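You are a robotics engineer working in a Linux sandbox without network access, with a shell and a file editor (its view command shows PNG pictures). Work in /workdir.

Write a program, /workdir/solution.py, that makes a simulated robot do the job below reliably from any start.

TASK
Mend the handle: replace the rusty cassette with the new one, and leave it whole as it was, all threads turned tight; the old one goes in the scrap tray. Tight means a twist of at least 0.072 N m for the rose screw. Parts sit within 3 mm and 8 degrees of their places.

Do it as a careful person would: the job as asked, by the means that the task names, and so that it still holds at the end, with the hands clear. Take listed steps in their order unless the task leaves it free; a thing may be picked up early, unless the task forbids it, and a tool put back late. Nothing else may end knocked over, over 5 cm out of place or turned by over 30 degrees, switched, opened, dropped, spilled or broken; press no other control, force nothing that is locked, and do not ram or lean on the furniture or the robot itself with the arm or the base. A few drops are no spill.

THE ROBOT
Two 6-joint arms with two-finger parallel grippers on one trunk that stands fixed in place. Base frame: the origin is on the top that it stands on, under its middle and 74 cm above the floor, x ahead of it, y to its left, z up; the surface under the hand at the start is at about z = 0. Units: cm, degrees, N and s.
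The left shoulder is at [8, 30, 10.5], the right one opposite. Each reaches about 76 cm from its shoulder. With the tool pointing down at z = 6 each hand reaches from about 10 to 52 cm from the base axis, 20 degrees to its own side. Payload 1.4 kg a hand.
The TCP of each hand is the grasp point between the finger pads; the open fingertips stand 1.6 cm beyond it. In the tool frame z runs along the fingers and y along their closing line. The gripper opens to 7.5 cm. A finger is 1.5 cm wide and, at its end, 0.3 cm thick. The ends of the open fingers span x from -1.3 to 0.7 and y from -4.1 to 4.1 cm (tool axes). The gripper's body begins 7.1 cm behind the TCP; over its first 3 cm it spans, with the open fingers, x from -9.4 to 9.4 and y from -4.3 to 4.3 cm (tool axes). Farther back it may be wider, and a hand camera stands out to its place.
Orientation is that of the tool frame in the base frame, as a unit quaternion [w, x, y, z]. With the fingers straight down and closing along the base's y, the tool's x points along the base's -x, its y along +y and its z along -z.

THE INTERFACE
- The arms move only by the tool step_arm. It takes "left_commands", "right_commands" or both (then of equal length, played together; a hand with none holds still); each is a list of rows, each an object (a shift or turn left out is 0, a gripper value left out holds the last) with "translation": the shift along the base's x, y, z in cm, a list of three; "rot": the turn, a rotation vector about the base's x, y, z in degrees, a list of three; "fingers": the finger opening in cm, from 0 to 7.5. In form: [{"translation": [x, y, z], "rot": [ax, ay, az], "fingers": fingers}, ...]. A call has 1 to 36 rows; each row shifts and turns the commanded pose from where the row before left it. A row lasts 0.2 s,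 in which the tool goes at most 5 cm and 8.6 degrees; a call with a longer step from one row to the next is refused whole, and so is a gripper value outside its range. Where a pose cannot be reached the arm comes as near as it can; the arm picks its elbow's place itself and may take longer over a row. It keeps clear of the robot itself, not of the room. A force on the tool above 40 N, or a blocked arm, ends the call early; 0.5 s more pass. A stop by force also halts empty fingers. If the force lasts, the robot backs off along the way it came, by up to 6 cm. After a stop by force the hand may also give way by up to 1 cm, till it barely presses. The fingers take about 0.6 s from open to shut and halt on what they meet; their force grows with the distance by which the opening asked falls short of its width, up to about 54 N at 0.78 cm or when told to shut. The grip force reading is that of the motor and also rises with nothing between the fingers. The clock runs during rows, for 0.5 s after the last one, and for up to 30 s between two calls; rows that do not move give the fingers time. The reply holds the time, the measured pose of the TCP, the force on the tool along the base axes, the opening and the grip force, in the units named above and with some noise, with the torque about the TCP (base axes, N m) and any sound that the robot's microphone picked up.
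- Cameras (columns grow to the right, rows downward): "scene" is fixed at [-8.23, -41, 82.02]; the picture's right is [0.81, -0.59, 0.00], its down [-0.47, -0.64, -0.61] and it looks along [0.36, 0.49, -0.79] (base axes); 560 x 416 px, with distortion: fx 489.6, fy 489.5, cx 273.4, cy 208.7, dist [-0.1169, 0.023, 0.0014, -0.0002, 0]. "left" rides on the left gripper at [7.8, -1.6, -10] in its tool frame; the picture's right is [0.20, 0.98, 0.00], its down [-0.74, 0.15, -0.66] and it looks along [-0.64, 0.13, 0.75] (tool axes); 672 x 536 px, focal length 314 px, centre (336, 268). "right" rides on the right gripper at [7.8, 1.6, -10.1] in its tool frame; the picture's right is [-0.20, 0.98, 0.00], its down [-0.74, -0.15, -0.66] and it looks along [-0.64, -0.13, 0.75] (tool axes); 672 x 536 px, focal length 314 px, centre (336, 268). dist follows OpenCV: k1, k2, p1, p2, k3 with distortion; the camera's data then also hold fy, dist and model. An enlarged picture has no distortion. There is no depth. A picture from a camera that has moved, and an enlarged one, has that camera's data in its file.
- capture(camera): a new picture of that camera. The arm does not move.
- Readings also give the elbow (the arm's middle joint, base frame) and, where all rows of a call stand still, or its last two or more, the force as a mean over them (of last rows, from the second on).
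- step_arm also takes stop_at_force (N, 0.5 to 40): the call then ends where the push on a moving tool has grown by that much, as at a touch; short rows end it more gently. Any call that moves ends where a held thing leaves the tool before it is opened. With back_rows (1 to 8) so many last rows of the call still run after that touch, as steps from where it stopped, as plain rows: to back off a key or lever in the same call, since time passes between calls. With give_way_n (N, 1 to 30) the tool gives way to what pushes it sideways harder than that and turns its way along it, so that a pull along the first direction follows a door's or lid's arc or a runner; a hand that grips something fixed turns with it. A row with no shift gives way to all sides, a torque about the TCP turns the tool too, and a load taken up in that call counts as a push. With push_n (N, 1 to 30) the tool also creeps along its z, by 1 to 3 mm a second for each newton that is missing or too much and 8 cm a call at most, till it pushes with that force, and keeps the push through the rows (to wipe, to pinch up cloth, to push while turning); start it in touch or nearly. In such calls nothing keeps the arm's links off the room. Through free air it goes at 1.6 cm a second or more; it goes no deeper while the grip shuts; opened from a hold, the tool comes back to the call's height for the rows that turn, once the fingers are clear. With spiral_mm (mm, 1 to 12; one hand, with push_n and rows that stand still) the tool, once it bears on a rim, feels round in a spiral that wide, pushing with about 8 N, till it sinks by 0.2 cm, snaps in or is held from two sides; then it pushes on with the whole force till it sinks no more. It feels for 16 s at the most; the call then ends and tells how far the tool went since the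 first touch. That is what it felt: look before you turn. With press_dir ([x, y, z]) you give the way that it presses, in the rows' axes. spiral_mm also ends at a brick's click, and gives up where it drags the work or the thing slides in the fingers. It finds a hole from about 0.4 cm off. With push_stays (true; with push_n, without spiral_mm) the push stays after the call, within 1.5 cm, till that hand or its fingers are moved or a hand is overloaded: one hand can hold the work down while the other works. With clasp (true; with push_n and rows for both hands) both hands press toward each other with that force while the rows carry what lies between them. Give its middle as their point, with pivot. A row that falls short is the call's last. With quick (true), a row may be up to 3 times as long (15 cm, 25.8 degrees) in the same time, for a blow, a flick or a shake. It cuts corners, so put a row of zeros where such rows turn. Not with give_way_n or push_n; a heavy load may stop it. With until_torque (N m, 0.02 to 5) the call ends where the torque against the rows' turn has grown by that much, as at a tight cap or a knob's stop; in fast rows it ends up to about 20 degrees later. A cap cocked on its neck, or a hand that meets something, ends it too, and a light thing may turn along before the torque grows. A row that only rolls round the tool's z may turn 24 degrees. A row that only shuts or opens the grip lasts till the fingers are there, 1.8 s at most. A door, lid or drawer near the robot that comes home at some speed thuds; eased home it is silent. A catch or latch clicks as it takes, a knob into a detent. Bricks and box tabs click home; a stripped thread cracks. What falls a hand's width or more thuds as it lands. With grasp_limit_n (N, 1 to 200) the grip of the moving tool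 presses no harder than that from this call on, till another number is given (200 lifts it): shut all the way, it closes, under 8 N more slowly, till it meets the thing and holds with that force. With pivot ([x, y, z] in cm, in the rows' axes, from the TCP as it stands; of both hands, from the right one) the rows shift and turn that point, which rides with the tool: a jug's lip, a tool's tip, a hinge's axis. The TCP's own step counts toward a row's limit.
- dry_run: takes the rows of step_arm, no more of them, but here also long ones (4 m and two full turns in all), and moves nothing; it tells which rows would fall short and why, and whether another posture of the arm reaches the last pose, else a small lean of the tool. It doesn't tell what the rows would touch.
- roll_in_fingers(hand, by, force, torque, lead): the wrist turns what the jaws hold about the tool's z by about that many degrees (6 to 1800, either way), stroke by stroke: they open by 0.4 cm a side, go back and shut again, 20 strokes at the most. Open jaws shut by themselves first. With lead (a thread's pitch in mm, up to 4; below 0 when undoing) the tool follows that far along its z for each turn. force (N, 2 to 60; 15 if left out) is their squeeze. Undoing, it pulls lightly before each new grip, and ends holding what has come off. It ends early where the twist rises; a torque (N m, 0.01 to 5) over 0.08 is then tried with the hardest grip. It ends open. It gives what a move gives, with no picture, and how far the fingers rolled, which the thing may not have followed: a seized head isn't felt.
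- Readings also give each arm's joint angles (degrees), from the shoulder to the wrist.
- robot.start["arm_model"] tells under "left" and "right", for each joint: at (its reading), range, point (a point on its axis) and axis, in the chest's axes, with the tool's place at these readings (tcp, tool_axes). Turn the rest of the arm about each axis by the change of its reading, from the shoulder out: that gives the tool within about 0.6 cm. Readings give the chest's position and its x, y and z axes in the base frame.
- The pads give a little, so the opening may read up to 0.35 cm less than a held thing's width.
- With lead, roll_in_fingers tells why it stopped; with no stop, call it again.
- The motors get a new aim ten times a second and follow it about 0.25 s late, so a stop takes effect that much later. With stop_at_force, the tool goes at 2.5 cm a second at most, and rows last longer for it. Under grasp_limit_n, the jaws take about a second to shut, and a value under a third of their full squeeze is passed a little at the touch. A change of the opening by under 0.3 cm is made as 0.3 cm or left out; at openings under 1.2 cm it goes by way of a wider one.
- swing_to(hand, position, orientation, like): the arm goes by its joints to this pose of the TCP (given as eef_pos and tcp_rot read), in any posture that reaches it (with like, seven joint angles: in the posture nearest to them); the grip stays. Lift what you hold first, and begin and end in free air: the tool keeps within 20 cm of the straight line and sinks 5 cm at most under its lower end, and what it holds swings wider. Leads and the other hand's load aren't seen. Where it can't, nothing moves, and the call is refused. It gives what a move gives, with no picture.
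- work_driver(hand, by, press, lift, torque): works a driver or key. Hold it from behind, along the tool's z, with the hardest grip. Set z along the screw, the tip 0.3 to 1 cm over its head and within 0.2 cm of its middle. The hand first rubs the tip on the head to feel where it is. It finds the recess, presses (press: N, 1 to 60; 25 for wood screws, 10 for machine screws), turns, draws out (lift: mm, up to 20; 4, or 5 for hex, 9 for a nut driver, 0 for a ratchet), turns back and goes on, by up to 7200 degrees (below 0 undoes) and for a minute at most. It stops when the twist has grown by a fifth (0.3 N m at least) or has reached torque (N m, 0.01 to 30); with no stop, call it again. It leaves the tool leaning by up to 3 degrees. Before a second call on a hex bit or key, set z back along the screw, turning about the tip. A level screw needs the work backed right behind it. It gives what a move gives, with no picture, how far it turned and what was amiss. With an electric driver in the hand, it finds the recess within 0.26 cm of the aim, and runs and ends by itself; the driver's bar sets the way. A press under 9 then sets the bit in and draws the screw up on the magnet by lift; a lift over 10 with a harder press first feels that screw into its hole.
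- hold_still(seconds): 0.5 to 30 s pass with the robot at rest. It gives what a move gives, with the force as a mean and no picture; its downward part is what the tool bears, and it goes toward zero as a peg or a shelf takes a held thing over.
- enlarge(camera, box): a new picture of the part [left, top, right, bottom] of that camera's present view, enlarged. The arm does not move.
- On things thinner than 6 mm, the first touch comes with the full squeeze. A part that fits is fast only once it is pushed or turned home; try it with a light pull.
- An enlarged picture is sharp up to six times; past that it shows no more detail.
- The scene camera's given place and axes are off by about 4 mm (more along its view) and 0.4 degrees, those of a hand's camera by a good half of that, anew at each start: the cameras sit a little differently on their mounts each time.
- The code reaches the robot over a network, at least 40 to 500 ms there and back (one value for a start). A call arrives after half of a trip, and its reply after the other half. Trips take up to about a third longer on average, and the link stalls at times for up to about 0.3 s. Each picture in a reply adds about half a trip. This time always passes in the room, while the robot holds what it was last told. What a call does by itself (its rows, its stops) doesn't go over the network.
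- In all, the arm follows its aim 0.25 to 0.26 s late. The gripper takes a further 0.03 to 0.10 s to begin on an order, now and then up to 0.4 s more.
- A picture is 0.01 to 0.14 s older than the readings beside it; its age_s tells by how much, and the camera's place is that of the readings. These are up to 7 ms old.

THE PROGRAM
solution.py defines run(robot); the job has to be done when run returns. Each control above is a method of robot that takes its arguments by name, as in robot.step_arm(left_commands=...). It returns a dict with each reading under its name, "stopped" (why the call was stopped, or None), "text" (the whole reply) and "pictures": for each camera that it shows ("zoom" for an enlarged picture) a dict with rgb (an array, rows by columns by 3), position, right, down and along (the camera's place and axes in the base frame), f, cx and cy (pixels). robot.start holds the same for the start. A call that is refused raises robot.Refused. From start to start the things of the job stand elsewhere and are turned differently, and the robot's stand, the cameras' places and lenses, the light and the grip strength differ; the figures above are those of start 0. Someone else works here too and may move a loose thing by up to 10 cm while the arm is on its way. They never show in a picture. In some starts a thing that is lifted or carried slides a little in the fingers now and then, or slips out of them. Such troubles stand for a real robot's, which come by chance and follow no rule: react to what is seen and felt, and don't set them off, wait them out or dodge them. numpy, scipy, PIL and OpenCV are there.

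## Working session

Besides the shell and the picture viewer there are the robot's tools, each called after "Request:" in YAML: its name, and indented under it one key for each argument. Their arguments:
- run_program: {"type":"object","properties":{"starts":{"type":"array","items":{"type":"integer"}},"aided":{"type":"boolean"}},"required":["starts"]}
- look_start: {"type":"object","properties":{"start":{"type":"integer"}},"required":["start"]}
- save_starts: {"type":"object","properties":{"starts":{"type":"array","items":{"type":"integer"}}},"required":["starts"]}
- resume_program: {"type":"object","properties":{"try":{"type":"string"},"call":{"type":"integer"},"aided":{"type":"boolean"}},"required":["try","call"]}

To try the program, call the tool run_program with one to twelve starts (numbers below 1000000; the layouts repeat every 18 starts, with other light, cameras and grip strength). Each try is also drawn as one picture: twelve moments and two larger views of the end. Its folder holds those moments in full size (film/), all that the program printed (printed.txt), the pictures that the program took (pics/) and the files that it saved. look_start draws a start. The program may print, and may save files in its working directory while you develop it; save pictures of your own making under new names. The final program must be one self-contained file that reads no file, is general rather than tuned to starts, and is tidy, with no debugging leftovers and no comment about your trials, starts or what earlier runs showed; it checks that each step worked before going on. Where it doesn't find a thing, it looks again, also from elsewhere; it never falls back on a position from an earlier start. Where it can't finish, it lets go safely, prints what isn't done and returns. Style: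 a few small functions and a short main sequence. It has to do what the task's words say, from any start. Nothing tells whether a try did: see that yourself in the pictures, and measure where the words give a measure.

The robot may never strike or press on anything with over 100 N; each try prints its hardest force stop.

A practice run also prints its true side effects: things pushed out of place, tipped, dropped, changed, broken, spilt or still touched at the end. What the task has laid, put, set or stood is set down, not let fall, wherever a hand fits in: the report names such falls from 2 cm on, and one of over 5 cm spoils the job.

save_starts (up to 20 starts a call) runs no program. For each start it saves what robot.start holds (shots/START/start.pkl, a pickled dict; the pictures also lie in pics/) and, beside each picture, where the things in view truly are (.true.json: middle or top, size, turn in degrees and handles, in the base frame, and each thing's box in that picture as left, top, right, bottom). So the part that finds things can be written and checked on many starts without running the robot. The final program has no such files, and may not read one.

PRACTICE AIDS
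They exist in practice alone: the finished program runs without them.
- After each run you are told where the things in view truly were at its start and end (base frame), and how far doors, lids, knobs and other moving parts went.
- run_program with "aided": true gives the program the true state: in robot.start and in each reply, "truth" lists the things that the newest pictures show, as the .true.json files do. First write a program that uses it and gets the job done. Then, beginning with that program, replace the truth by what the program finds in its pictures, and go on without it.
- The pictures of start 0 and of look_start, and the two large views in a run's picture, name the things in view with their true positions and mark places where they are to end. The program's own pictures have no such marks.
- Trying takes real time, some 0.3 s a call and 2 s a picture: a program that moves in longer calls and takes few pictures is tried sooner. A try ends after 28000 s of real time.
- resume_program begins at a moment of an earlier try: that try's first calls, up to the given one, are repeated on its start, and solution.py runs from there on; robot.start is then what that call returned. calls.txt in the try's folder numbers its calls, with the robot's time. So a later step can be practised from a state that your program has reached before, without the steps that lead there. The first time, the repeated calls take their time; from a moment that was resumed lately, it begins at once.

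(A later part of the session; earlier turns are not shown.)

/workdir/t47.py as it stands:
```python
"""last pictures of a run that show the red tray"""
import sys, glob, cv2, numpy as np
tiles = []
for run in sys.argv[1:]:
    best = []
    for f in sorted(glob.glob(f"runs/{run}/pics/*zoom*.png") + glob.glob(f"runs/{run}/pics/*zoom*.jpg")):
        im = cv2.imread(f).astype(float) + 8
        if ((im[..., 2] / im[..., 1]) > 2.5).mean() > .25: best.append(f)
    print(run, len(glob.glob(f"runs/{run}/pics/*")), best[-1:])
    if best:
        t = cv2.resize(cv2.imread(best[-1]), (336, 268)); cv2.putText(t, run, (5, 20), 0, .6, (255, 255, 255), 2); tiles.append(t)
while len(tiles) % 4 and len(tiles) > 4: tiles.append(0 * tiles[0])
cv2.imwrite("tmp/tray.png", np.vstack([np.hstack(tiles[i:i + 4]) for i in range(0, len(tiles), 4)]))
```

Request:
run_program:
  starts: [358,359,360,361,362,363,364,365,366,367,368,369]
  aided: false

```text
start 358: the program ran to its end; ended at 1074 s after 541 calls; force stops 0; side effects: none; picture: runs/127_start358/film.png
truly, at the start (base frame, cm): new cassette middle [38.4, -22.4, 0.5], turned 113.0 degrees; rose cover middle [33.0, 2.5, 4.8], turned -90.0 degrees; door lever middle [33.0, 7.4, 8.1], turned -90.0 degrees; handle scrap top [49.2, 31.5, 0.4], turned -104.0 degrees; scrap tray middle [49.2, 31.5, 1.1], turned -104.0 degrees; cross screwdriver middle [20.4, 26.7, 1.5], turned -63.0 degrees; door handle leaflet middle [60.8, -1.0, 13.3], turned -98.0 degrees
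truly, at the end (base frame, cm): rose plate middle [33.0, 2.5, 4.9], turned 90.0 degrees; rose cover middle [33.0, 2.5, 4.8], turned -90.0 degrees; door lever middle [33.0, 7.4, 8.1], turned -90.0 degrees; rusty cassette middle [48.0, 31.6, 0.9], turned -60.0 degrees; cross screwdriver middle [20.4, 26.7, 1.5], turned -63.0 degrees; scrap tray middle [49.2, 31.5, 1.1], turned -104.0 degrees

start 359: the program ran to its end; ended at 1216 s after 574 calls; force stops 0; side effects: none; picture: runs/127_start359/film.png
truly, at the start (base frame, cm): new cassette middle [27.1, -38.9, 0.5], turned 119.0 degrees; rose cover middle [33.0, -17.5, 4.8], turned -90.0 degrees; door lever middle [33.0, -12.6, 8.1], turned -90.0 degrees; handle scrap top [50.7, 11.6, 0.4], turned -58.0 degrees; door handle leaflet middle [61.9, -22.7, 13.3], turned -106.0 degrees; scrap tray middle [50.7, 11.6, 1.1], turned -58.0 degrees; cross screwdriver middle [22.3, 1.5, 1.5], turned -106.0 degrees
truly, at the end (base frame, cm): rose cover middle [33.0, -17.5, 4.8], turned -90.0 degrees; door lever middle [32.9, -12.6, 8.1], turned -89.0 degrees; rusty cassette middle [49.9, 12.0, 0.9], turned -60.0 degrees; handle scrap top [50.7, 11.6, 0.4], turned -58.0 degrees; door handle leaflet middle [61.9, -22.7, 13.3], turned -106.0 degrees

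start 360: the program ran to its end; ended at 1204 s after 591 calls; force stops 0; side effects: none; picture: runs/127_start360/film.png
truly, at the start (base frame, cm): new cassette middle [25.3, -23.7, 0.5], turned 161.0 degrees; rose cover middle [23.0, -12.5, 4.8], turned -90.0 degrees; door lever middle [23.0, -7.6, 8.1], turned -90.0 degrees; handle scrap top [33.6, 15.8, 0.4], turned -76.0 degrees; scrap tray middle [33.6, 15.8, 1.1], turned -76.0 degrees; door handle leaflet middle [54.1, 4.1, 13.3], turned -96.0 degrees; cross screwdriver middle [12.7, 7.0, 1.5], turned -109.0 degrees
truly, at the end (base frame, cm): rose plate middle [23.0, -12.5, 4.9], turned -89.0 degrees; rose screw middle [23.0, -10.7, 4.3], turned -119.0 degrees; rose screw middle [23.0, -14.3, 4.3], turned 54.0 degrees; rose cover middle [23.0, -12.5, 4.8], turned -90.0 degrees; door lever middle [23.0, -7.6, 8.1], turned -90.0 degrees; rusty cassette middle [32.7, 16.4, 0.9], turned -60.0 degrees; handle scrap top [33.6, 15.8, 0.4], turned -76.0 degrees; scrap tray middle [33.6, 15.8, 1.1], turned -76.0 degrees; cross screwdriver middle [12.7, 7.0, 1.5], turned -109.0 degrees

start 361: the program ran to its end; ended at 978 s after 510 calls; force stops 1, the hardest at 40 N; side effects: none; picture: runs/127_start361/film.png
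truly, at the start (base frame, cm): new cassette middle [22.5, -20.5, 0.5], turned 69.0 degrees; rose cover middle [28.0, -2.5, 4.8], turned -90.0 degrees; door lever middle [28.0, 2.4, 8.1], turned -90.0 degrees; handle scrap top [38.5, 27.8, 0.4], turned -76.0 degrees; scrap tray middle [38.5, 27.8, 1.1], turned -76.0 degrees; cross screwdriver middle [19.6, 22.6, 1.5], turned -113.0 degrees; door handle leaflet middle [57.5, -4.6, 13.3], turned -97.0 degrees
truly, at the end (base frame, cm): new cassette middle [28.0, -2.5, 4.0], turned 90.0 degrees; rose plate middle [28.0, -2.5, 4.9], turned -90.0 degrees; rose screw middle [28.0, -0.7, 4.3], turned -164.0 degrees; rose screw middle [28.0, -4.3, 4.3], turned -142.0 degrees; rose cover middle [28.0, -2.5, 4.8], turned -91.0 degrees; door lever middle [28.0, 2.4, 8.1], turned -90.0 degrees; rusty cassette middle [37.4, 27.9, 0.9], turned 0.0 degrees; handle scrap top [38.5, 27.8, 0.4], turned -76.0 degrees; cross screwdriver middle [19.6, 22.6, 1.5], turned -113.0 degrees; scrap tray middle [38.5, 27.8, 1.1], turned -76.0 degrees
The rusty cassette: the tray has moved.
The cover: something is in the way down.

start 362: the program ran to its end; ended at 1141 s after 598 calls; force stops 0; side effects: none; picture: runs/127_start362/film.png
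truly, at the start (base frame, cm): new cassette middle [36.4, -33.1, 0.5], turned 167.0 degrees; rose cover middle [33.0, -22.5, 4.8], turned -90.0 degrees; door lever middle [33.0, -17.6, 8.1], turned -90.0 degrees; cross screwdriver middle [32.1, 7.4, 1.5], turned -118.0 degrees; door handle leaflet middle [67.3, -19.7, 13.3], turned -91.0 degrees; scrap tray middle [49.9, 2.8, 1.1], turned -82.0 degrees
truly, at the end (base frame, cm): rose cover middle [33.0, -22.5, 4.8], turned -90.0 degrees; door lever middle [33.0, -17.6, 8.1], turned -90.0 degrees; cross screwdriver middle [32.1, 7.4, 1.5], turned -118.0 degrees
The rusty cassette: the right hand has lost its load on its way.
The rusty cassette: the tray has moved.

start 363: the program ran to its end; ended at 1006 s after 516 calls; force stops 0; side effects: none; picture: runs/127_start363/film.png
truly, at the start (base frame, cm): new cassette middle [31.5, -44.4, 0.5], turned -88.0 degrees; rose cover middle [23.0, -17.5, 4.8], turned -90.0 degrees; door lever middle [23.0, -12.6, 8.1], turned -90.0 degrees; scrap tray middle [31.2, 17.5, 1.1], turned -98.0 degrees; door handle leaflet middle [53.7, -8.4, 13.3], turned -101.0 degrees; cross screwdriver middle [11.0, 10.6, 1.5], turned -94.0 degrees
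truly, at the end (base frame, cm): rose cover middle [23.0, -17.5, 4.8], turned -91.0 degrees; door lever middle [23.0, -12.6, 8.1], turned -90.0 degrees; rusty cassette middle [30.1, 18.2, 0.9], turned -60.0 degrees; handle scrap top [31.2, 17.5, 0.4], turned -98.0 degrees; scrap tray middle [31.2, 17.5, 1.1], turned -98.0 degrees; cross screwdriver middle [11.0, 10.6, 1.5], turned -94.0 degrees
The new cassette: it has slipped out of the fingers.

start 364: the program ran to its end; ended at 1200 s after 574 calls; force stops 0; side effects: none; picture: runs/127_start364/film.png
truly, at the start (base frame, cm): new cassette middle [13.8, -6.8, 0.5], turned -51.0 degrees; rose cover middle [28.0, -2.5, 4.8], turned -90.0 degrees; door lever middle [28.0, 2.4, 8.1], turned -90.0 degrees; handle scrap top [36.3, 20.9, 0.4], turned -111.0 degrees; scrap tray middle [36.3, 20.9, 1.1], turned -111.0 degrees; cross screwdriver middle [21.3, 31.2, 1.5], turned -109.0 degrees; door handle leaflet middle [57.9, 0.4, 13.3], turned -80.0 degrees
truly, at the end (base frame, cm): new cassette middle [28.0, -2.5, 4.0], turned -90.0 degrees; rose plate middle [28.0, -2.5, 4.9], turned -89.0 degrees; rose screw middle [28.0, -0.7, 4.3], turned -151.0 degrees; rose screw middle [28.0, -4.3, 4.3], turned 71.0 degrees; rose cover middle [28.0, -2.5, 4.8], turned -90.0 degrees; door lever middle [27.9, 2.4, 8.1], turned -89.0 degrees; rusty cassette middle [35.7, 21.2, 0.9], turned -120.0 degrees; handle scrap top [36.3, 20.9, 0.4], turned -111.0 degrees; cross screwdriver middle [21.3, 31.2, 1.5], turned -109.0 degrees; scrap tray middle [36.3, 20.9, 1.1], turned -111.0 degrees

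start 365: the program ran to its end; ended at 1382 s after 581 calls; force stops 0; side effects: none; picture: runs/127_start365/film.png
truly, at the start (base frame, cm): new cassette middle [19.7, -23.1, 0.5], turned -162.0 degrees; rose cover middle [33.0, -7.5, 4.8], turned -90.0 degrees; door lever middle [33.0, -2.6, 8.1], turned -90.0 degrees; handle scrap top [46.1, 24.4, 0.4], turned -105.0 degrees; scrap tray middle [46.1, 24.4, 1.1], turned -105.0 degrees; cross screwdriver middle [20.1, 12.4, 1.5], turned -58.0 degrees; door handle leaflet middle [65.0, -11.7, 13.3], turned -97.0 degrees
truly, at the end (base frame, cm): rose cover middle [33.0, -7.5, 4.8], turned -90.0 degrees; door lever middle [33.0, -2.6, 8.1], turned -90.0 degrees; rusty cassette middle [45.2, 24.5, 0.9], turned -30.0 degrees; handle scrap top [46.1, 24.4, 0.4], turned -105.0 degrees; scrap tray middle [46.1, 24.4, 1.1], turned -105.0 degrees; cross screwdriver middle [20.1, 12.4, 1.5], turned -58.0 degrees

start 366: the program ran to its end; ended at 1088 s after 569 calls; force stops 0; side effects: none; picture: runs/127_start366/film.png
truly, at the start (base frame, cm): new cassette middle [45.7, -30.2, 0.5], turned 122.0 degrees; rose cover middle [33.0, -7.5, 4.8], turned -90.0 degrees; door lever middle [33.0, -2.6, 8.1], turned -90.0 degrees; handle scrap top [47.9, 10.0, 0.4], turned -84.0 degrees; cross screwdriver middle [21.7, 20.5, 1.5], turned -128.0 degrees; scrap tray middle [47.9, 10.0, 1.1], turned -84.0 degrees; door handle leaflet middle [68.7, -3.9, 13.3], turned -92.0 degrees
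truly, at the end (base frame, cm): rose cover middle [33.0, -7.5, 4.8], turned -90.0 degrees; door lever middle [33.0, -2.6, 8.1], turned -90.0 degrees; rusty cassette middle [47.3, 10.6, 0.9], turned -60.0 degrees; handle scrap top [48.0, 10.0, 0.4], turned -84.0 degrees; cross screwdriver middle [21.7, 20.5, 1.5], turned -128.0 degrees

start 367: the program ran to its end; ended at 1278 s after 585 calls; force stops 0; side effects: none; picture: runs/127_start367/film.png
truly, at the start (base frame, cm): new cassette middle [17.6, -20.1, 0.5], turned 5.0 degrees; rose cover middle [33.0, -7.5, 4.8], turned -90.0 degrees; door lever middle [33.0, -2.6, 8.1], turned -90.0 degrees; handle scrap top [45.1, 23.2, 0.4], turned -109.0 degrees; scrap tray middle [45.1, 23.2, 1.1], turned -109.0 degrees; cross screwdriver middle [18.9, 16.7, 1.5], turned -115.0 degrees; door handle leaflet middle [64.3, -7.8, 13.3], turned -86.0 degrees
truly, at the end (base frame, cm): rose cover middle [33.0, -7.5, 4.8], turned -90.0 degrees; door lever middle [33.0, -2.6, 8.1], turned -90.0 degrees; rusty cassette middle [44.2, 23.4, 0.9], turned -30.0 degrees; handle scrap top [45.1, 23.3, 0.4], turned -109.0 degrees; cross screwdriver middle [18.9, 16.7, 1.5], turned -115.0 degrees; scrap tray middle [45.1, 23.3, 1.1], turned -109.0 degrees

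start 368: the program ran to its end; ended at 1415 s after 707 calls; force stops 3, the hardest at 48 N; side effects: none; picture: runs/127_start368/film.png
truly, at the start (base frame, cm): new cassette middle [29.6, -14.8, 0.5], turned 86.0 degrees; rose cover middle [28.0, -2.5, 4.8], turned -90.0 degrees; door lever middle [28.0, 2.4, 8.1], turned -90.0 degrees; handle scrap top [40.9, 28.2, 0.4], turned -97.0 degrees; scrap tray middle [40.9, 28.2, 1.1], turned -97.0 degrees; cross screwdriver middle [20.7, 29.5, 1.5], turned -122.0 degrees; door handle leaflet middle [61.0, 2.5, 13.3], turned -98.0 degrees
truly, at the end (base frame, cm): rose cover middle [28.0, -2.5, 4.8], turned -90.0 degrees; door lever middle [28.2, -14.3, 1.0], turned 47.0 degrees; rusty cassette middle [39.8, 28.6, 0.9], turned -60.0 degrees; handle scrap top [40.9, 28.2, 0.4], turned -97.0 degrees; cross screwdriver middle [20.7, 29.5, 1.5], turned -122.0 degrees; scrap tray middle [40.9, 28.2, 1.1], turned -97.0 degrees
The lever: something is in the way down.
The lever: something is in the way down.
The lever: something is in the way down.
The lever: it is not where it was.
The lever: no hand can take it where it has to go.
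The lever: no hand can take it where it has to go.
The lever: no hand can take it where it has to go.
The lever: no hand can take it where it has to go.
The lever: no hand can take it where it has to go.
The lever: no hand can take it where it has to go.
The lever: no hand can take it where it has to go.
The lever: no hand can take it where it has to go.
Not done, as the lever could not be moved: press on the lever.

start 369: the program ran to its end; ended at 1363 s after 634 calls; force stops 0; side effects: none; picture: runs/127_start369/film.png
truly, at the start (base frame, cm): new cassette middle [31.0, -16.8, 0.5], turned 157.0 degrees; rose cover middle [33.0, -7.5, 4.8], turned -90.0 degrees; door lever middle [33.0, -2.6, 8.1], turned -90.0 degrees; handle scrap top [41.6, 19.9, 0.4], turned -116.0 degrees; scrap tray middle [41.6, 19.9, 1.1], turned -116.0 degrees; cross screwdriver middle [26.9, 26.5, 1.5], turned -66.0 degrees; door handle leaflet middle [61.3, 6.0, 13.3], turned -90.0 degrees
truly, at the end (base frame, cm): new cassette middle [33.0, -7.5, 4.0], turned 89.0 degrees; rose plate middle [33.0, -7.5, 4.9], turned -89.0 degrees; rose screw middle [33.0, -5.7, 4.3], turned 134.0 degrees; rose screw middle [33.0, -9.3, 4.3], turned 141.0 degrees; rose cover middle [33.0, -7.5, 4.8], turned -90.0 degrees; door lever middle [32.9, -2.6, 8.1], turned -89.0 degrees; rusty cassette middle [40.5, 20.2, 0.9], turned -60.0 degrees; handle scrap top [41.6, 19.9, 0.4], turned -116.0 degrees; cross screwdriver middle [26.9, 26.5, 1.5], turned -66.0 degrees; scrap tray middle [41.6, 19.9, 1.1], turned -116.0 degrees
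The new cassette: something is in the way down.
The new cassette: it has slid in the fingers.
```

```bash
cd /workdir; export OMP_NUM_THREADS=1; python3 t47.py 127_start362; ls runs/127_start368 runs/127_start368/pics | tail -60; tail -150 runs/127_start368/calls.txt | cut -c1-170
```

```text
127_start362 244 ['runs/127_start362/pics/357_zoom.png']
714_zoom.json
714_zoom.png
715_zoom.json
715_zoom.png
717_right.json
717_right.png
719_right.json
719_right.png
721_right.json
721_right.png
722_zoom.json
722_zoom.png
726_scene.json
726_scene.png
728_right.json
728_right.png
729_right.json
729_right.png
730_zoom.json
730_zoom.png
731_zoom.json
731_zoom.png
732_zoom.json
732_zoom.png
733_zoom.json
733_zoom.png
734_zoom.json
734_zoom.png
736_right.json
736_right.png
738_right.json
738_right.png
740_right.json
740_right.png
741_zoom.json
741_zoom.png
745_scene.json
745_scene.png
747_right.json
747_right.png
748_right.json
748_right.png
749_zoom.json
749_zoom.png
750_zoom.json
750_zoom.png
751_zoom.json
751_zoom.png
752_zoom.json
752_zoom.png
753_zoom.json
753_zoom.png
755_right.json
755_right.png
757_right.json
757_right.png
759_right.json
759_right.png
760_zoom.json
760_zoom.png
558 1131.3 s capture
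559 1131.5 s capture
560 1132.1 s enlarge
561 1132.6 s enlarge
562 1133.1 s enlarge
563 1133.6 s enlarge
564 1134.1 s enlarge
565 1137.6 s step_arm
566 1137.7 s capture
567 1142.0 s step_arm
568 1142.1 s capture
569 1145.2 s step_arm
570 1145.3 s capture
571 1159.3 s enlarge
572 1161.5 s step_arm
573 1162.7 s step_arm
574 1163.8 s step_arm
575 1163.8 s capture
576 1166.3 s step_arm
577 1166.4 s capture
578 1166.6 s capture
579 1167.2 s enlarge
580 1167.7 s enlarge
581 1168.2 s enlarge
582 1168.7 s enlarge
583 1169.3 s enlarge
584 1172.7 s step_arm
585 1172.8 s capture
586 1177.1 s step_arm
587 1177.2 s capture
588 1180.4 s step_arm
589 1180.5 s capture
590 1194.9 s enlarge
591 1197.3 s step_arm
592 1198.6 s step_arm
593 1199.6 s step_arm
594 1199.7 s capture
595 1202.2 s step_arm
596 1202.3 s capture
597 1202.5 s capture
598 1203.1 s enlarge
599 1203.7 s enlarge
600 1204.2 s enlarge
601 1204.7 s enlarge
602 1205.2 s enlarge
603 1208.6 s step_arm
604 1208.7 s capture
605 1213.0 s step_arm
606 1213.2 s capture
607 1216.3 s step_arm
608 1216.4 s capture
609 1231.2 s enlarge
610 1233.5 s step_arm
611 1234.7 s step_arm
612 1235.7 s step_arm
613 1235.8 s capture
614 1238.3 s step_arm
615 1238.4 s capture
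616 1238.6 s capture
617 1239.2 s enlarge
618 1239.7 s enlarge
619 1240.2 s enlarge
620 1240.6 s enlarge
621 1241.2 s enlarge
622 1244.6 s step_arm
623 1244.7 s capture
624 1249.0 s step_arm
625 1249.1 s capture
626 1252.3 s step_arm
627 1252.4 s capture
628 1266.6 s enlarge
629 1268.9 s step_arm
630 1270.1 s step_arm
631 1271.1 s step_arm
632 1271.2 s capture
633 1273.7 s step_arm
634 1273.8 s capture
635 1274.1 s capture
636 1274.7 s enlarge
637 1275.2 s enlarge
638 1275.7 s enlarge
639 1276.2 s enlarge
640 1276.8 s enlarge
641 1280.2 s step_arm
642 1280.3 s capture
643 1284.7 s step_arm
644 1284.8 s capture
645 1288.0 s step_arm
646 1288.0 s capture
647 1301.5 s enlarge
648 1303.8 s step_arm
649 1305.0 s step_arm
650 1306.0 s step_arm
651 1306.2 s capture
652 1308.6 s step_arm
653 1308.7 s capture
654 1308.9 s capture
655 1309.5 s enlarge
656 1310.0 s enlarge
657 1310.5 s enlarge
658 1310.9 s enlarge
659 1311.6 s enlarge
660 1315.0 s step_arm
661 1315.2 s capture
662 1319.5 s step_arm
663 1319.6 s capture
664 1322.7 s step_arm
665 1322.8 s capture
666 1337.1 s enlarge
667 1339.5 s step_arm
668 1340.7 s step_arm
669 1341.7 s step_arm
670 1341.8 s capture
671 1344.3 s step_arm
672 1344.5 s capture
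673 1344.7 s capture
674 1345.3 s enlarge
675 1345.8 s enlarge
676 1346.3 s enlarge
677 1346.8 s enlarge
678 1347.4 s enlarge
679 1350.8 s step_arm
680 1350.9 s capture
681 1355.2 s step_arm
682 1355.3 s capture
683 1358.5 s step_arm
684 1358.6 s capture
685 1373.7 s enlarge
686 1376.0 s step_arm
687 1377.2 s step_arm
688 1378.2 s step_arm
689 1378.3 s capture
690 1380.8 s step_arm
691 1380.9 s capture
692 1381.1 s capture
693 1381.6 s enlarge
694 1382.1 s enlarge
695 1382.6 s enlarge
696 1383.0 s enlarge
697 1383.6 s enlarge
698 1387.0 s step_arm
699 1387.1 s capture
700 1391.4 s step_arm
701 1391.5 s capture
702 1394.7 s step_arm
703 1394.8 s capture
704 1408.8 s enlarge
705 1410.5 s step_arm
706 1411.5 s step_arm
707 1415.2 s step_arm
```

View /workdir/runs/127_start368/film.png

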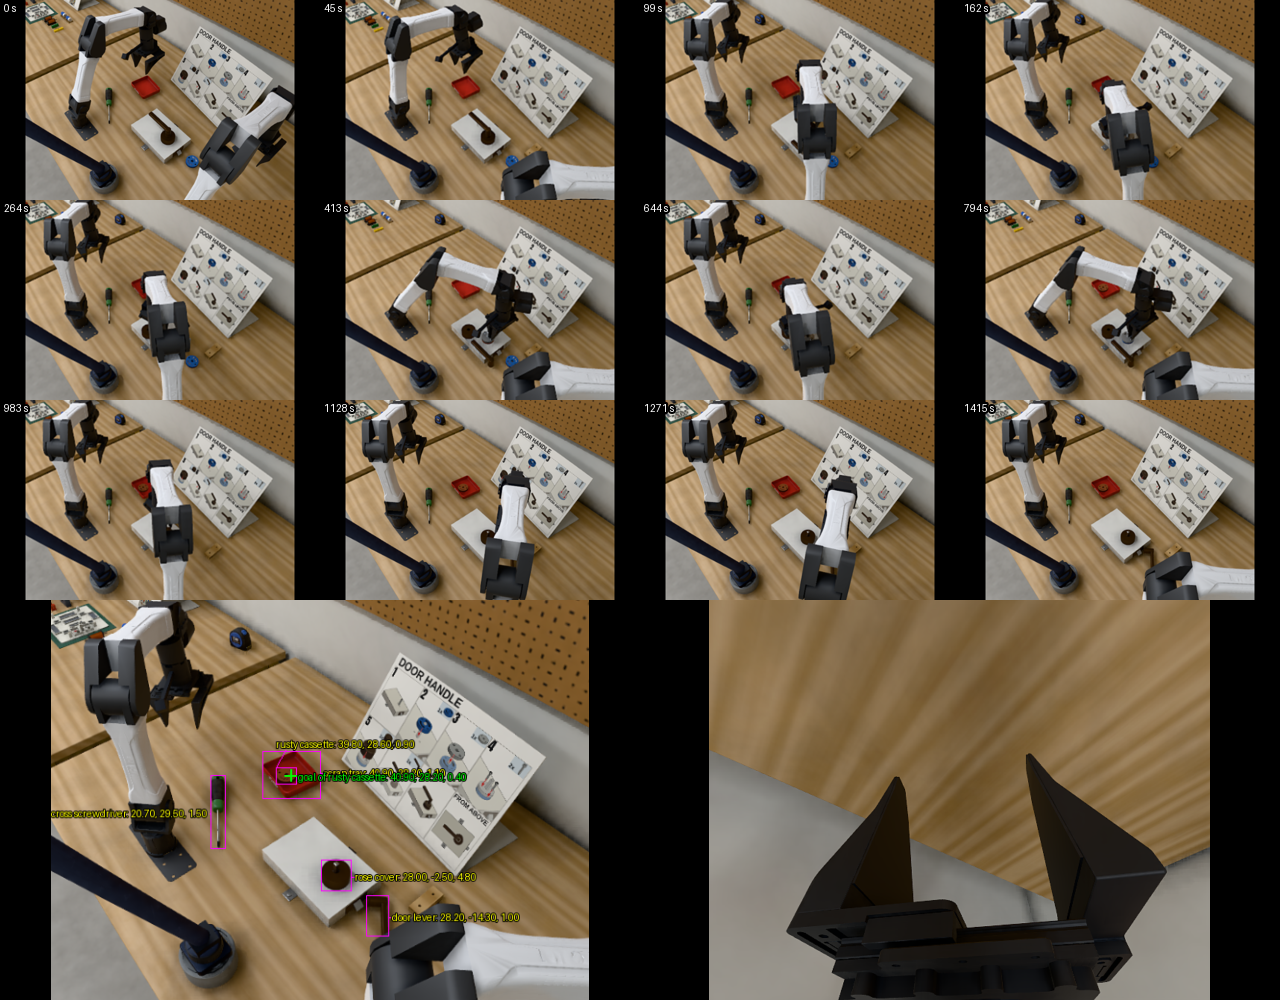

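```bash
cd /workdir; cat src/4_job.py
```

```text
# ---------------------------------------------------------------- the things

# Table, door, latch, tabs, screw stand and spindle.
FIXED = [(np.eye(4), *solid) for solid in [
    (0, 0, 0, 0, 200, -.4), (-7, 7, -6, 15, 0, DOOR_TOP - .4), (-1.5, 1.5, -7.6, -6, 0, 3), (-9.4, 9.4, 3, 6, 0, 1),
    (7.5, 14.5, -15.5, -12.5, .3, 1.9), (-.4, .4, -.4, .4, 0, SPINDLE_TOP)]]
FINGER = np.array([[x, thick * side, z] for z, thick, back, front in [
    (1.6, .35, -.6, .6), (.4, .6, -1.5, .7), (-1, 1.1, -2.8, 1), (-2.5, 1.8, -4, 1.5), (-4, 2.5, -5, 2)]
    for x in np.linspace(back, front, 5) for side in (0, 1)])
BODY = grid(np.linspace(-9.4, 9.4, 20), np.linspace(-4.3, 4.3, 9), [-7.1])
CAMERA = np.array([7.8, 0, -10])
LIGHT, NARROW, WIDE = .65, 1.45, 3   # openings round a screw: a light grip, between strokes, and at first
ABOVE_SCREW = PLATE_TOP + 1.3   # the fingertips' height between two strokes
SLIPS = [pose([0, 0, out]) @ about(np.array([0, 0, 1.2]), [0, tip, 0])   # how a part may have moved in the fingers
         for out in (0, .4, .8, 1.2) for tip in (0, -6, 6, -12, 12, -20, 20)]
SPINDLE_PLAY = .04          # of the plate, each way
MOUTH = .046                # a screw that is no farther off enters its thread
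HEAD = .87                  # a screw head's width
PUSH = .4                   # aimed so far beyond its play, the plate lies against the spindle
PLAY_OPEN = 1.4             # the fingers come round a part with so much to spare


def near(A, B, period, within=.3):
    """Whether two poses are the same, to so much on the spindle and twice that elsewhere."""
    return (norm((A - B)[:3, 3]) < within * (1 if on_spindle(B) else 3)
            and abs(wrap(yaw_of(A) - yaw_of(B), period)) < (8 if on_spindle(B) else 16))


def hand_points(opening):
    finger = FINGER + [0, opening / 2, 0]
    return np.r_[finger, finger * [1, -1, 1], BODY]


def clear(points, solids, margin=.25):
    return not any(((outside(apply(inv(T), points), *box) < radius + margin) & (points[:, 2] < top + .05)).any()
                   for T, *box, radius, top in solids)


def workable(tool):
    """Whether the fingers point down and close on the level, more or less."""
    return tool[2, 2] < -.6 and abs(tool[2, 1]) < .6


def way_out(T):
    """How far a part at T has to go straight up to be free."""
    return SPINDLE_TOP + .4 - T[2, 3] if on_spindle(T) else 3


def grasps(part, T):
    """The tool's poses in the frame of a part at T, in groups by their lean: from above, then from its side or back."""
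    for lean in (0, 7, 14, 21, 28) + (-14, -28, 45, -45) * int(tilt_of(T) > 10):
        tips = [0, 0, part.tip + .55 * np.sin(np.radians(abs(lean)))]
        yield [pose(tips, down(yaw, lean)) @ pose([0, 0, -TIP]) for yaw in part.yaws]
    for lean in (90, 70, 110, 135, 180) * int(tilt_of(T) > 45):
        yield [pose([0, 0, min(1.2, part.height / 2)], down(yaw, lean * way)) @ pose([0, 0, .4 - TIP])
               for yaw in ((0, 180) if any(part.box) else part.yaws) for way in (1, -1)]
    for lean in (0, 14, 28) * any(part.box):    # by the bar
        yield [pose([0, y, 3.33], rot([0, roll, 0]) @ down(yaw, lean)) @ pose([0, 0, .3 - TIP])
               for y in (4.5, 7.5) for roll in (0, 90, 180, 270) for yaw in part.yaws]


def rolled(part, places, roll):
    """The places on the door with the part rolled over by so much, either way and about any of its diameters."""
    body, turns = np.concatenate(part.bodies), [flat(0, 0, 0, -yaw) for yaw in ((0,) if any(part.box) else part.yaws)]
    for place, way, turn in product(places, (1, -1), turns):
        T = place @ about(np.array([0, 0, part.height - .7]), [0, way * roll, 0]) @ turn
        points = apply(T, body)
        yield raised(T, DOOR_TOP - points[outside(points, -7.5, 7.5, -6, 15) == 0, 2].min())


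def spots(places, z, yaws=range(0, 360, 30)):
    return [flat(x, y, z, yaw) for x, y in places for yaw in yaws]


def corners():
    """Places on the door's corners where the plate's screws hang free on both sides."""
    inward = np.sign(DOOR.mean(0) - DOOR)
    return [flat(*(corner + .56 * way), heading(way) + turn) for corner, way in zip(DOOR, inward) for turn in (0, 180)]


def hanging(view, T):
    """How far each screw in the plate at T hangs from the middle of its hole."""
    return np.array(screw_heads(view, T, HANGING_TOP))[:, :2]


def line_up(offsets):
    """The push and turn of the plate that bring its screws over their threads, and how far they still miss."""
    yaw = np.clip(np.degrees((offsets[0, 0] - offsets[1, 0]) / np.ptp(SCREWS)), -3, 3)
    corner = np.where(offsets.mean(0) > 0, -1, 1)
    misses = offsets + corner * SPINDLE_PLAY * (1 - abs(yaw) / 6) - np.outer(SCREWS, [np.radians(yaw), 0])
    return flat(*PUSH * corner, 0, yaw), norm(misses, axis=1).max()


def retried(work):
    """Lets work on a screw begin anew from above when it fails."""
    def tries(job, *args):
        for _ in range(3):
            try:
                return work(job, *args)
            except Failed as trouble:
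                print(f"A screw: {trouble}.")
                job.hand.grip(max(job.hand.width, NARROW))
                job.hand.rise(11)
        raise Failed("a screw could not be turned")
    return tries


# ---------------------------------------------------------------- the work

class Job:
    def __init__(self, robot):
        self.robot = robot
        self.hands = [Hand(robot, side) for side in ("left", "right")]
        self.hand = self.hands[1]   # the one at work
        self.load = None        # the part that it was last to move
        self.held = None        # that part's pose in the tool's frame while it is held
        *self.parts, self.tray = handle_parts()
        self.lever, self.cover, self.plate, self.rusty, self.new = self.parts
        for part in self.parts[:4]:
            part.T = part.mounted()[0]
        self.origin = None      # of the door's frame
        self.level = None       # the height at which the fingertips touch the plate
        self.sighted = None     # the yaw at a screw for which the hand's errors are known
        self.tried = []         # poses of the tool that something was in the way of
        self.view = None        # the last close look

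    # ---- hands

    def use(self, hand):
        if hand is not self.hand:
            self.hand.stand_aside()
        self.hand = hand

    def use_nearest(self, point):
        if self.held is None:
            self.use(min(self.hands, key=lambda hand: norm(point - hand.base[:2]) - 8 * (hand is self.hand)))

    def withdraw(self):
        """Sets down what is still held, lets go and takes the hand away."""
        if self.held is not None:
            with suppress(Failed):
                self.park(self.load)
        hand = self.hand
        if self.held is not None:
            hand.move(raised(hand.tool, -hand.tool[2, 3]), speed=.4, stop_at_force=8)
        hand.grip(min(7.5, hand.width + .7))
        with suppress(Failed):
            hand.rise(TRAVEL)
            hand.stand_aside()

    def look_at(self, point, turn=0, short=2):
        """Takes the hand to where its camera looks down on the point."""
        hand = self.hand
        towards = np.r_[min(point[0], 12), point[1]] - hand.base[:2]
        spot = hand.base[:2] + unit(towards) * np.clip(norm(towards) - short, 15, 44)
        hand.travel(pose([*spot, 15], down(heading(towards) + turn, 8)))

    # ---- finding things

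    def survey(self):
        """Finds the door, and lets each hand learn its errors by it."""
        scene = View(self.robot.start["pictures"]["scene"])
        self.origin = match_door(scene, grid(np.arange(15, 45, .7), np.arange(-35, 25, .7), [0], [0]))[:3, 3]
        print("door", self.origin, true_things("rose cover"))  #DEV
        for hand in self.hands:
            hand.origin = self.origin
        for hand in self.hands:
            self.use(hand)
            hand.grip(7.5)
            seen, tips = 0, [side for side in (1, -1) if not hand.sight_tip(side)]
            for turn, short in ((0, 4), (45, 2), (-45, 2), (20, 8), (-20, 0), (0, 10)):
                self.look_at([0, 4.5], turn, short)
                seen += hand.sight_door(first=not seen)
                tips = [side for side in tips if not hand.sight_tip(side)]
                if seen >= 3 and not tips:
                    break
            print("   tips left", tips, hand.error[MOUNT])  #DEV
            if not seen:
                raise Failed(f"the {hand.side} hand does not see the door")

    def close_look(self, part, T, others=(), reach=1, turn=10, least=.47):
        """The part's pose near T, or near one of the other guesses, by an enlarged picture; or None."""
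        self.view = view = self.hand.zoom(apply(T, np.concatenate(part.bodies)), reach + .3)
        found = part.measure(view, chain([T], others), reach, turn, least)
        report(self, part, view, T, found)  #DEV
        return found

    def confirm(self, part, T, reach, least):
        """Tells whether a close look shows the part near T, and not another of its size. Notes its pose."""
        T, view = self.close_look(part, T, (), reach, 90, least), self.hand.wide
        if T is None or any(other.likeness(view, T) > part.likeness(view, T) + .2
                            for other in self.parts if abs(other.radius - part.radius) < .2):
            return False
        part.T = T
        return True

    def spot(self, part, least=.47):
        """Looks for the part from where the hand is. Tells whether it was found, lying level or as it lay."""
        view, known = self.hand.look(), part.T is not None
        report(self, part, view, None, None)  #DEV
        guesses = part.likely(view, resting(part, self.origin, yaw_of(part.T) if known else 0))
        if known:
            guesses = [T for T in (part.T, *part.mounted()[:1]) if view.shows(view.project(T[:3, 3]))] + guesses
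        return any(self.confirm(part, T, 1.2, least) for T in guesses)

    def walk_round(self, part, point, rounds=2):
        """Looks down on the point from three sides. Tells whether the part was found, however it lies."""
        hand, views = self.hand, []
        for turn in (-60, 60, 0):
            self.look_at(point + (5 - part.middle[1]) * rot([0, 0, heading(point - hand.base[:2]) + turn])[:2, 0], turn)
            hand.sight_door()
            views.append(hand.wide)
            report(self, part, views[-1], None, None)  #DEV
        seeds = [T for view in views for T in part.likely(view, resting(part, self.origin))]
        T = part.tumbled(views, seeds + spots(point + grid([-3, 0, 3], [-3, 0, 3]), DOOR_TOP, [0]))
        print("ROUND", part.name, None if T is None else (apply(T, part.middle).round(1).tolist(), round(tilt_of(T))), round(part.score, 2), [((np.array(c) - spindle()).round(1).tolist(), t) for c, _, t in true_things(NAMES.get(part.name, part.name))] if TRUTH.get("start") else "")  #DEV
        if T is None:
            return False
        middle = apply(T, part.middle)[:2]
        if norm(middle - point) > 5 and rounds > 1:
            return self.walk_round(part, middle, rounds - 1)
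        return self.confirm(part, T, .6, .47)

    def find(self, part, fallen=False):
        """Looks for the part where it was or seems to be, then all over the table."""
        scene = View(self.robot.capture(camera="scene")["pictures"]["scene"])
        scene.T = pose(-self.origin) @ scene.T
        hints = [apply(T, part.middle * fallen)[:2] for T in (part.T, *part.likely(scene, resting(part, self.origin))[:1])
                 if T is not None]
        table = grid([16, 28, 40], np.arange(-40, 40, 14)) - self.origin[:2]
        for point in hints + sorted(table, key=lambda point: norm(point - (hints + [0])[0])):
            with suppress(Failed):
                self.use_nearest(point)
                self.look_at(point)
                self.hand.sight_door()
                if (self.spot(part, .85) or self.walk_round(part, point)) if fallen else self.spot(part):
                    return
        raise Failed(f"the {part.name} cannot be found")

    def locate(self, part):
        T = self.close_look(part, part.T)
        if T is None:
            raise Failed("it is not where it was")
        part.T = T

    def see_held(self, part):
        """Notes how the part truly sits in the fingers."""
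        first, *others = (self.hand.tool @ slip @ self.held for slip in SLIPS)
        T = self.close_look(part, first, others, .25, least=.57)
        if T is not None:
            self.held = inv(self.hand.tool) @ T

    # ---- planning

    def others(self, part):
        return [other for other in self.parts if other is not part and other.T is not None]

    def solids(self, part):
        """What stands in the way of a hand that moves the part."""
        pole = (pose(-self.origin), 0, 0, 0, 0, 5.5, 99)
        walls = [] if self.tray.T is None else [(self.tray.T, *box, .1, self.tray.height) for box in (
            (-6, 6, 5, 5), (-6, 6, -5, -5), (6, 6, -5, 5), (-6, -6, -5, 5))]
        return FIXED + [pole] + walls + [other.solid() for other in self.others(part)]

    def parking(self, part):
        """The free places on the door at which the part can be left."""
        if part is self.lever:
            places = spots([(-5.6, -8), (5.6, -8)], .8, [0])
        elif part is self.plate:
            places = corners()
        else:
            places = spots([(4, 7), (-4, 7), (0, 11.8)], DOOR_TOP, range(0, 360, 30))
        body = part.band(-9, 0, .4)
        for room in (5, 2, 0):  # for the hand that takes the new cassette
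            solids = [(other.T, *other.box, other.radius + room * (other is self.new), 99)
                      for other in self.others(part) if not on_spindle(other.T)]
            if free := [place for place in places if clear(apply(place, body), solids, .5)]:
                return free
        raise Failed("there is no room for it")

    def cost(self, hand, tool):
        """The effort of a pose of the tool, which is more where it closes aslant or was tried in vain."""
        in_vain = sum(norm((tool - tried)[:3, 3]) < 1 and norm(tool[:, 0] - tried[:, 0]) < .4 for tried in self.tried)
        return hand.effort(tool) + 6 * in_vain + 20 * (abs(tool[2, 1]) > .33)

    def usable(self, hand, part, T, G, spare=1):
        """Whether the hand, with the grasp G, can take the part up from T or leave it there."""
        tool = T @ G
        farther = pose(spare * np.r_[unit(tool[:2, 3] - hand.base[:2]), 0]) @ tool
        lift = TRAVEL - tool[2, 3] if part is self.plate and spare > 0 else way_out(T)
        return (workable(tool) and (tilt_of(G) > 145 and norm(G[:2, 3]) < 2 or not on_spindle(T))
                and clear(apply(tool, hand_points(2 * part.radius + PLAY_OPEN)), self.solids(part), .3 * spare)
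                and norm(apply(tool, CAMERA)[:2] - hand.base[:2]) > 9 + spare
                and all(hand.reaches(each, 5 + 4 * spare) for each in (tool, raised(farther, lift))))
< truncated lines 295-452 >
...ght_door()
        if part is self.rusty and place[2, 3] < DOOR_TOP:
            place = pose(self.tray_shift()) @ place
        self.see_held(part)
        goal = place @ inv(self.held)
        if not self.holds(part) or not self.usable(hand, part, place, inv(self.held), spare=-.5):
            raise Failed("it has slid in the fingers")
        hand.settle(raised(goal, way_out(place) - .1 if on_spindle(place) else 2), .05)
        if part is self.plate and on_spindle(place):
            goal = self.lower_screws(place)
        if part.snaps and on_spindle(place):
            self.snap_home(goal)
        else:
            self.lower(goal, .25 if on_spindle(place) else .8, beyond=.2)
            hand.move(raised(goal, max(0, (hand.tool - goal)[2, 3])))
        part.T, self.held = place, None
        hand.grip(min(7.5, 2 * part.radius + PLAY_OPEN))
        hand.move(raised(goal, way_out(place)))
        self.locate(part)
        if part is self.plate and on_spindle(place) and not all(self.stands(LOOSE_TOP)):
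            raise Askew("a screw has missed its thread")

    def lift_screws(self):
        """Lifts the plate level and in a corner of its play, so that it takes both screws up in a known place."""
        hand = self.hand
        self.see_held(self.plate)
        seen = hand.tool @ self.held
        goal = flat(*seen[:3, 3], 180 * round(yaw_of(seen) / 180)) @ pose([PUSH, PUSH, .22]) @ inv(self.held)
        hand.move(goal)
        hand.turn_to(goal)
        screws(hand, "lift", True)  #DEV
        hand.move(raised(goal, 1.2), speed=.65)

    def plate_trim(self):
        """The push and turn that the plate in the fingers needs."""
        self.see_held(self.plate)
        trim, miss = line_up(hanging(self.view, self.hand.tool @ self.held))
        print("   OWN", *(1000 * hanging(self.view, self.hand.tool @ self.held)).round(), "trim", trim[:2, 3], rotvec(trim[:3, :3]), "miss", round(miss, 3))  #DEV
        if not miss < MOUTH:
            raise Askew("its screws do not hang right")
        return trim

    def lower_screws(self, place):
        """Lowers the plate, eases it into a corner of its play, and lets its screws in. Gives the tool's goal."""
        hand, done = self.hand, np.eye(4)
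        self.lower(raised(place, 3) @ inv(self.held), .3)
        yaw = yaw_of(self.plate_trim())
        self.lower(raised(place, 1.3) @ flat(0, 0, 0, yaw) @ inv(self.held), .45)
        for _ in range(4):
            trim = self.plate_trim()
            if norm((trim - done)[:2, 3]) < PUSH and abs(yaw_of(trim) - yaw_of(done)) < .5:
                break
            goal, done = place @ trim @ inv(self.held), trim
            hand.move(raised(goal, 1.15), speed=.05)
            hand.turn_to(goal)
        print("   LAND", done[:2, 3], round(yaw_of(done), 2))  #DEV
        hand.move(raised(goal, .18), speed=1)
        return goal

    def tray_shift(self):
        """How far the tray under the hand is from where it was taken to be."""
        expected = self.tray.T
        found = self.close_look(self.tray, expected)
        if found is not None:
            self.tray.T = found
        elif not self.spot(self.tray):
            self.find(self.tray)
            raise Failed("the tray was not under it")
        if not near(self.tray.T, expected, 180, .7):
            raise Failed("the tray has moved")
        return (self.tray.T - expected)[:3, 3]

    def snap_home(self, goal):
        """Presses harder and harder till the part is heard to snap."""
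        hand = self.hand
        hand.heard = ""
        self.lower(goal, .8, beyond=.2)
        for depth in np.arange(1, 3, .3):
            pressed = hand.move(raised(goal, -depth), speed=.2)
            print("   pressed", hand.force, (hand.tool - goal)[:3, 3], hand.width)  #DEV
            if "snap" in hand.heard or not pressed:
                break
        hand.move(raised(hand.tool, .1))
        if "snap" not in hand.heard:
            raise Failed("it does not snap home")

    # ---- screws

    def centre_screws(self):
        """Sees to it that the screws hang rightly in the parked plate."""
        gap = .3
        for attempt in range(12):
            self.find(self.plate)
            offsets = hanging(self.view, self.plate.T)
            print("   HANG", *(1000 * offsets).round(), round(line_up(offsets)[1], 3))  #DEV
            if line_up(offsets)[1] < MOUTH * (.7 + .03 * attempt):
                return
            if not any(near(self.plate.T, corner, 180, .13) for corner in corners()):
                self.park(self.plate)
            else:   # a head that is not seen leans far over, in an unknown way
                offsets = np.where(np.isnan(offsets), rot([0, 0, 90 * attempt])[0, :2], offsets)
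                better = norm(abs(offsets) - SPINDLE_PLAY, axis=1).argmin()
                target = np.copysign(SPINDLE_PLAY, offsets[better])
                with suppress(Failed):
                    gap = self.push_screw(1 - better, target, offsets[1 - better] - target, gap)
        raise Failed("the screws do not hang rightly in the plate")

    def push_screw(self, index, target, miss, gap):
        """Closes the fingers farther and farther, so high over the plate, till one has pushed the head to the target.

        Gives the gap for the next time: more if they dragged the plate, and less if they missed the head."""
        plate, way, wide = self.plate, -unit(miss), WIDE + 2 * norm(miss)
        spot = [*[0, SCREWS[index]] + target + .3 * way, plate.height + gap + TIP]
        ways = [(hand, pose(spot, down(heading(way) + turn))) for hand in self.hands for turn in (90, -90)]
        ways = [(hand, G) for hand, G in ways if hand.reaches(plate.T @ G)
                and clear(apply(plate.T @ G, hand_points(wide)), self.solids(plate))]
        if not ways:
            raise Failed("no hand reaches the screw")
        hand, G = min(ways, key=lambda way: way[0].effort(plate.T @ way[1]) - 3 * (way[0] is self.hand))
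        self.use(hand)
        hand.travel(raised(plate.T @ G, 2), fingers=wide)
        hand.sight_door()
        self.locate(plate)
        hand.settle(flat(*plate.T[:3, 3] + [0, 0, .6], yaw_of(plate.T)) @ G)
        self.locate(plate)
        hand.settle(flat(*plate.T[:3, 3], yaw_of(plate.T)) @ G, .05)
        opening, before = HEAD + 2 * (.3 + .1), plate.T
        for _ in range(8):
            hand.squeeze(opening, then=wide)
            self.locate(plate)
            left = (target - hanging(self.view, plate.T)[index]) @ way
            print("   pushed", round(opening, 2), round(left, 3), hanging(self.view, plate.T)[index], (inv(plate.T @ G) @ hand.tool)[:3, 3])  #DEV
            dragged = norm((plate.T - before)[:2, 3]) > .16
            if dragged or not left > .015:
                break
            opening = max(opening - 1.8 * left, HEAD + .1)
        hand.rise(hand.tool[2, 3] + 2)
        return gap + .07 * dragged - .07 * (opening == HEAD + .1 and left > norm(miss) / 2 and not dragged)

    def choose_stroke(self, y):
        """Takes the hand that can turn farthest at the screw. Gives the yaws of its stroke to the left."""
        def stroke(hand):
            runs = groupby(range(-88, 89, 8), lambda yaw: hand.reaches(at_screw(y * 1.4, yaw, ABOVE_SCREW)))
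            return max((list(run) for reached, run in runs if reached), key=len, default=[])

        self.use(max(self.hands, key=lambda hand: len(stroke(hand)) + 2 * (hand is self.hand)))
        yaws = stroke(self.hand)
        if len(yaws) < 6:
            raise Failed("no hand reaches the screws")
        return steps(yaws[0], yaws[-1])

    def feel_plate(self, y, yaw):
        """Lowers the fingers round the screw till they touch the plate."""
        hand, self.level, self.sighted = self.hand, np.inf, None
        hand.travel(at_screw(y, yaw, SPINDLE_TOP + 1.5), fingers=WIDE)
        hand.sight_door()
        way = [hand.within_reach(at_screw(y, yaw, z)) for z in (SPINDLE_TOP + .3, 7.6)]
        hand.follow(way, speed=.5, stop_at_force=10)
        hand.settle(way[-1], .05)
        hand.move(at_screw(y, yaw, PLATE_TOP + .4), speed=.3, stop_at_force=8)
        for force in (4, 4, 6, 9):
            hand.move(at_screw(y, yaw, PLATE_TOP - .5), speed=.1, stop_at_force=force)
            print("   touch", hand.force, hand.tool[:3, 3])  #DEV
            self.level = min(self.level, hand.tool[2, 3] - TIP)
            if self.level < PLATE_TOP + .17:
                break
        if abs(self.level - PLATE_TOP) > .33:
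            raise Failed("the fingers do not come down round the screw")

    def stroke(self, y, yaws, height, pace=25, grip=0, press=0, **options):
        """Grips the screw so high over the plate and turns it through the yaws. Tells whether it held it."""
        hand, z = self.hand, self.level + height
        self.roll_back(y, yaws[0])
        if self.sighted != yaws[0]:
            hand.sight_door()
            hand.settle(at_screw(y, yaws[0], ABOVE_SCREW))
        rows = hand.rows([at_screw(y, yaws[0], z)], .8) + [{}, {}, {"fingers": grip}]
        turn = [at_screw(y, yaw, z - press) for yaw in yaws[1:]]
        if pace > 8:
            hand.step(rows + hand.rows(turn, turn=pace) + [{}], quick=True)
        elif hand.step(rows + [{}]):
            hand.step(hand.rows(turn, turn=pace) + [{}], **options)
        print("    ", (hand.tool - at_screw(y, 0, z))[:3, 3], round(z, 2), hand.force, hand.twist, hand.width, TRUTH["t"])  #DEV
        if max(.55, grip + .06) < hand.width < 1:
            self.sighted = yaws[0]
            return True
        self.sighted, self.level = None, max(self.level - .15, PLATE_TOP - .1)  # the tips may have been too high
        return False

    def roll_back(self, y, yaw):
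        """Lets go and turns to the yaw, above the screw and away from the spindle."""
        hand = self.hand
        yaws, goal = steps(wrap(yaw_of(hand.tool) - 90 * np.sign(y)), yaw), at_screw(y, yaw, ABOVE_SCREW)
        rows = [{"fingers": max(hand.width, NARROW)}] + hand.rows([at_screw(y * 1.05, yaws[0], ABOVE_SCREW)]) + [{}]
        rows += hand.rows([at_screw(y * 1.4, yaw, ABOVE_SCREW) for yaw in yaws[1:]], turn=25)
        hand.step(rows + hand.rows([goal]) + [{"fingers": NARROW}], quick=True)
        print("  | back", (hand.tool - goal)[:3, 3], hand.force, end="")  #DEV
        if norm((hand.tool - goal)[:3, 3]) > .2 or abs((inv(goal) @ hand.tool)[1, 3]) > .12:
            hand.settle(goal, .1)

    def spin(self, y, yaws, out, turns):
        """Turns a screw that stands out by so many turns. After a missed grip it starts from square on.

        One that comes free is held lightly and pressed down, so that it stays in the mouth of its thread."""
        way, misses = np.sign(yaws[-1] - yaws[0]), 0
        while turns > 0:
            stroke = yaws[np.argmax(abs(yaws) < 52):] if out < .3 or misses else yaws
            care = dict(grip=LIGHT * (out > THREAD - .8), press=.25) if way > 0 and out > .3 else {}
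            if self.stroke(y, stroke, np.clip(PITCH * out, 0, .3), **care):
                turns, out, misses = turns - np.ptp(stroke) / 360, out + way * np.ptp(stroke) / 360, 0
            elif (misses := misses + 1) > 2:
                raise Failed("the fingers have lost the screw")

    def leave_screw(self, y, yaws):
        self.roll_back(y, square_on(yaws))
        way = [self.hand.within_reach(at_screw(y * 1.4, square_on(yaws), z)) for z in (7, 10)]
        self.hand.follow(way, stop_at_force=15)

    def stands(self, top):
        """For each screw, whether it is seen upright in its hole with its top at that height."""
        self.use_nearest(np.zeros(2))
        self.hand.travel(pose([-2, 0, 13], down(0)))
        self.hand.sight_door()
        view = self.hand.zoom([[0, y, top] for y in SCREWS], 1.5)
        dump("heads", self.hand, view, top=top, plate=np.eye(4))  #DEV
        offsets = screw_heads(view, np.eye(4), top)
        print("HEADS", top, offsets); screws(self.hand, "truly", True)  #DEV
        return [norm(offset) < .12 for offset in offsets]

    @retried
    def undo(self, y, out=0):
        yaws = self.choose_stroke(y)
        print("SCREW", y, self.hand.side, yaws[0], yaws[-1], TRUTH.get("t"), "call", TRUTH.get("n"))  #DEV
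        self.feel_plate(y, square_on(yaws))
        self.spin(y, yaws, out, THREAD + .8 - out)
        self.stroke(y, square_on(yaws, 20) + np.array([5, -20, -20, 20]), .35, pace=8)   # into the thread's mouth
        self.leave_screw(y, yaws)

    @retried
    def tighten(self, y):
        """Runs the screw down, and turns on till the fingers slip."""
        yaws = self.choose_stroke(y)[::-1]
        print("SCREW", y, self.hand.side, yaws[0], yaws[-1], TRUTH.get("t"), "call", TRUTH.get("n"))  #DEV
        self.feel_plate(y, square_on(yaws))
        self.spin(y, yaws, THREAD - .3, THREAD - 1)
        firm, stops = yaws[np.argmax(abs(yaws) < 52):], 0
        for _ in range(int(4 * 360 / np.ptp(firm))):
            held = self.stroke(y, firm, .05, pace=8, until_torque=1.6 * TIGHT)
            stops = stops + 1 if held and self.hand.stopped else 0
            if stops == 2:
                break
        else:
            raise Failed("the screw does not get tight")
        self.stroke(y, firm[:4], .05, pace=5)
        self.leave_screw(y, yaws)
        if not self.stands(TIGHT_TOP)[SCREWS.index(y)]:
            raise Failed("the screw's head is not down on the plate")


def square_on(yaws, room=12):
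    return np.clip(0, yaws.min() + room, yaws.max() - room)


def steps(a, b):
    return np.linspace(a, b, int(abs(b - a) / 24) + 2)


def at_screw(y, yaw, z):
    """The tool with its tips at height z round a screw. At yaw 0 the fingers' slim side faces the spindle."""
    return pose([0, y, z + TIP], down(90 * np.sign(y) + yaw))


def run(robot):
    robot = Spy(robot)  #DEV
    job = Job(robot)
    STATE["job"] = job  #DEV
    plan = [
        ("find the door", job.survey),
        ("find the new cassette", job.find, job.new),
        ("find the scrap tray", job.find, job.tray),
        ("pull off the lever", job.park, job.lever),
        ("pull off the cover", job.park, job.cover),
        ("undo the first screw", job.undo, SCREWS[0]),
        ("undo the second screw", job.undo, SCREWS[1]),
        ("lift off the plate", job.park, job.plate),
        ("scrap the rusty cassette", job.scrap, job.rusty),
        ("fit the new cassette", job.mount, job.new),
        ("fit the plate", job.mount_plate),
        ("tighten the first screw", job.tighten, SCREWS[0]),
        ("tighten the second screw", job.tighten, SCREWS[1]),
        ("press on the cover", job.mount, job.cover),
        ("press on the lever", job.mount, job.lever)]
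    for done, (_, step, *things) in enumerate(plan):
        try:
            step(*things)
        except (Failed, robot.Refused) as trouble:
            print(f"Not done, as {trouble}: " + ", ".join(name for name, *_ in plan[done:]) + ".")
            break
    job.withdraw()
```

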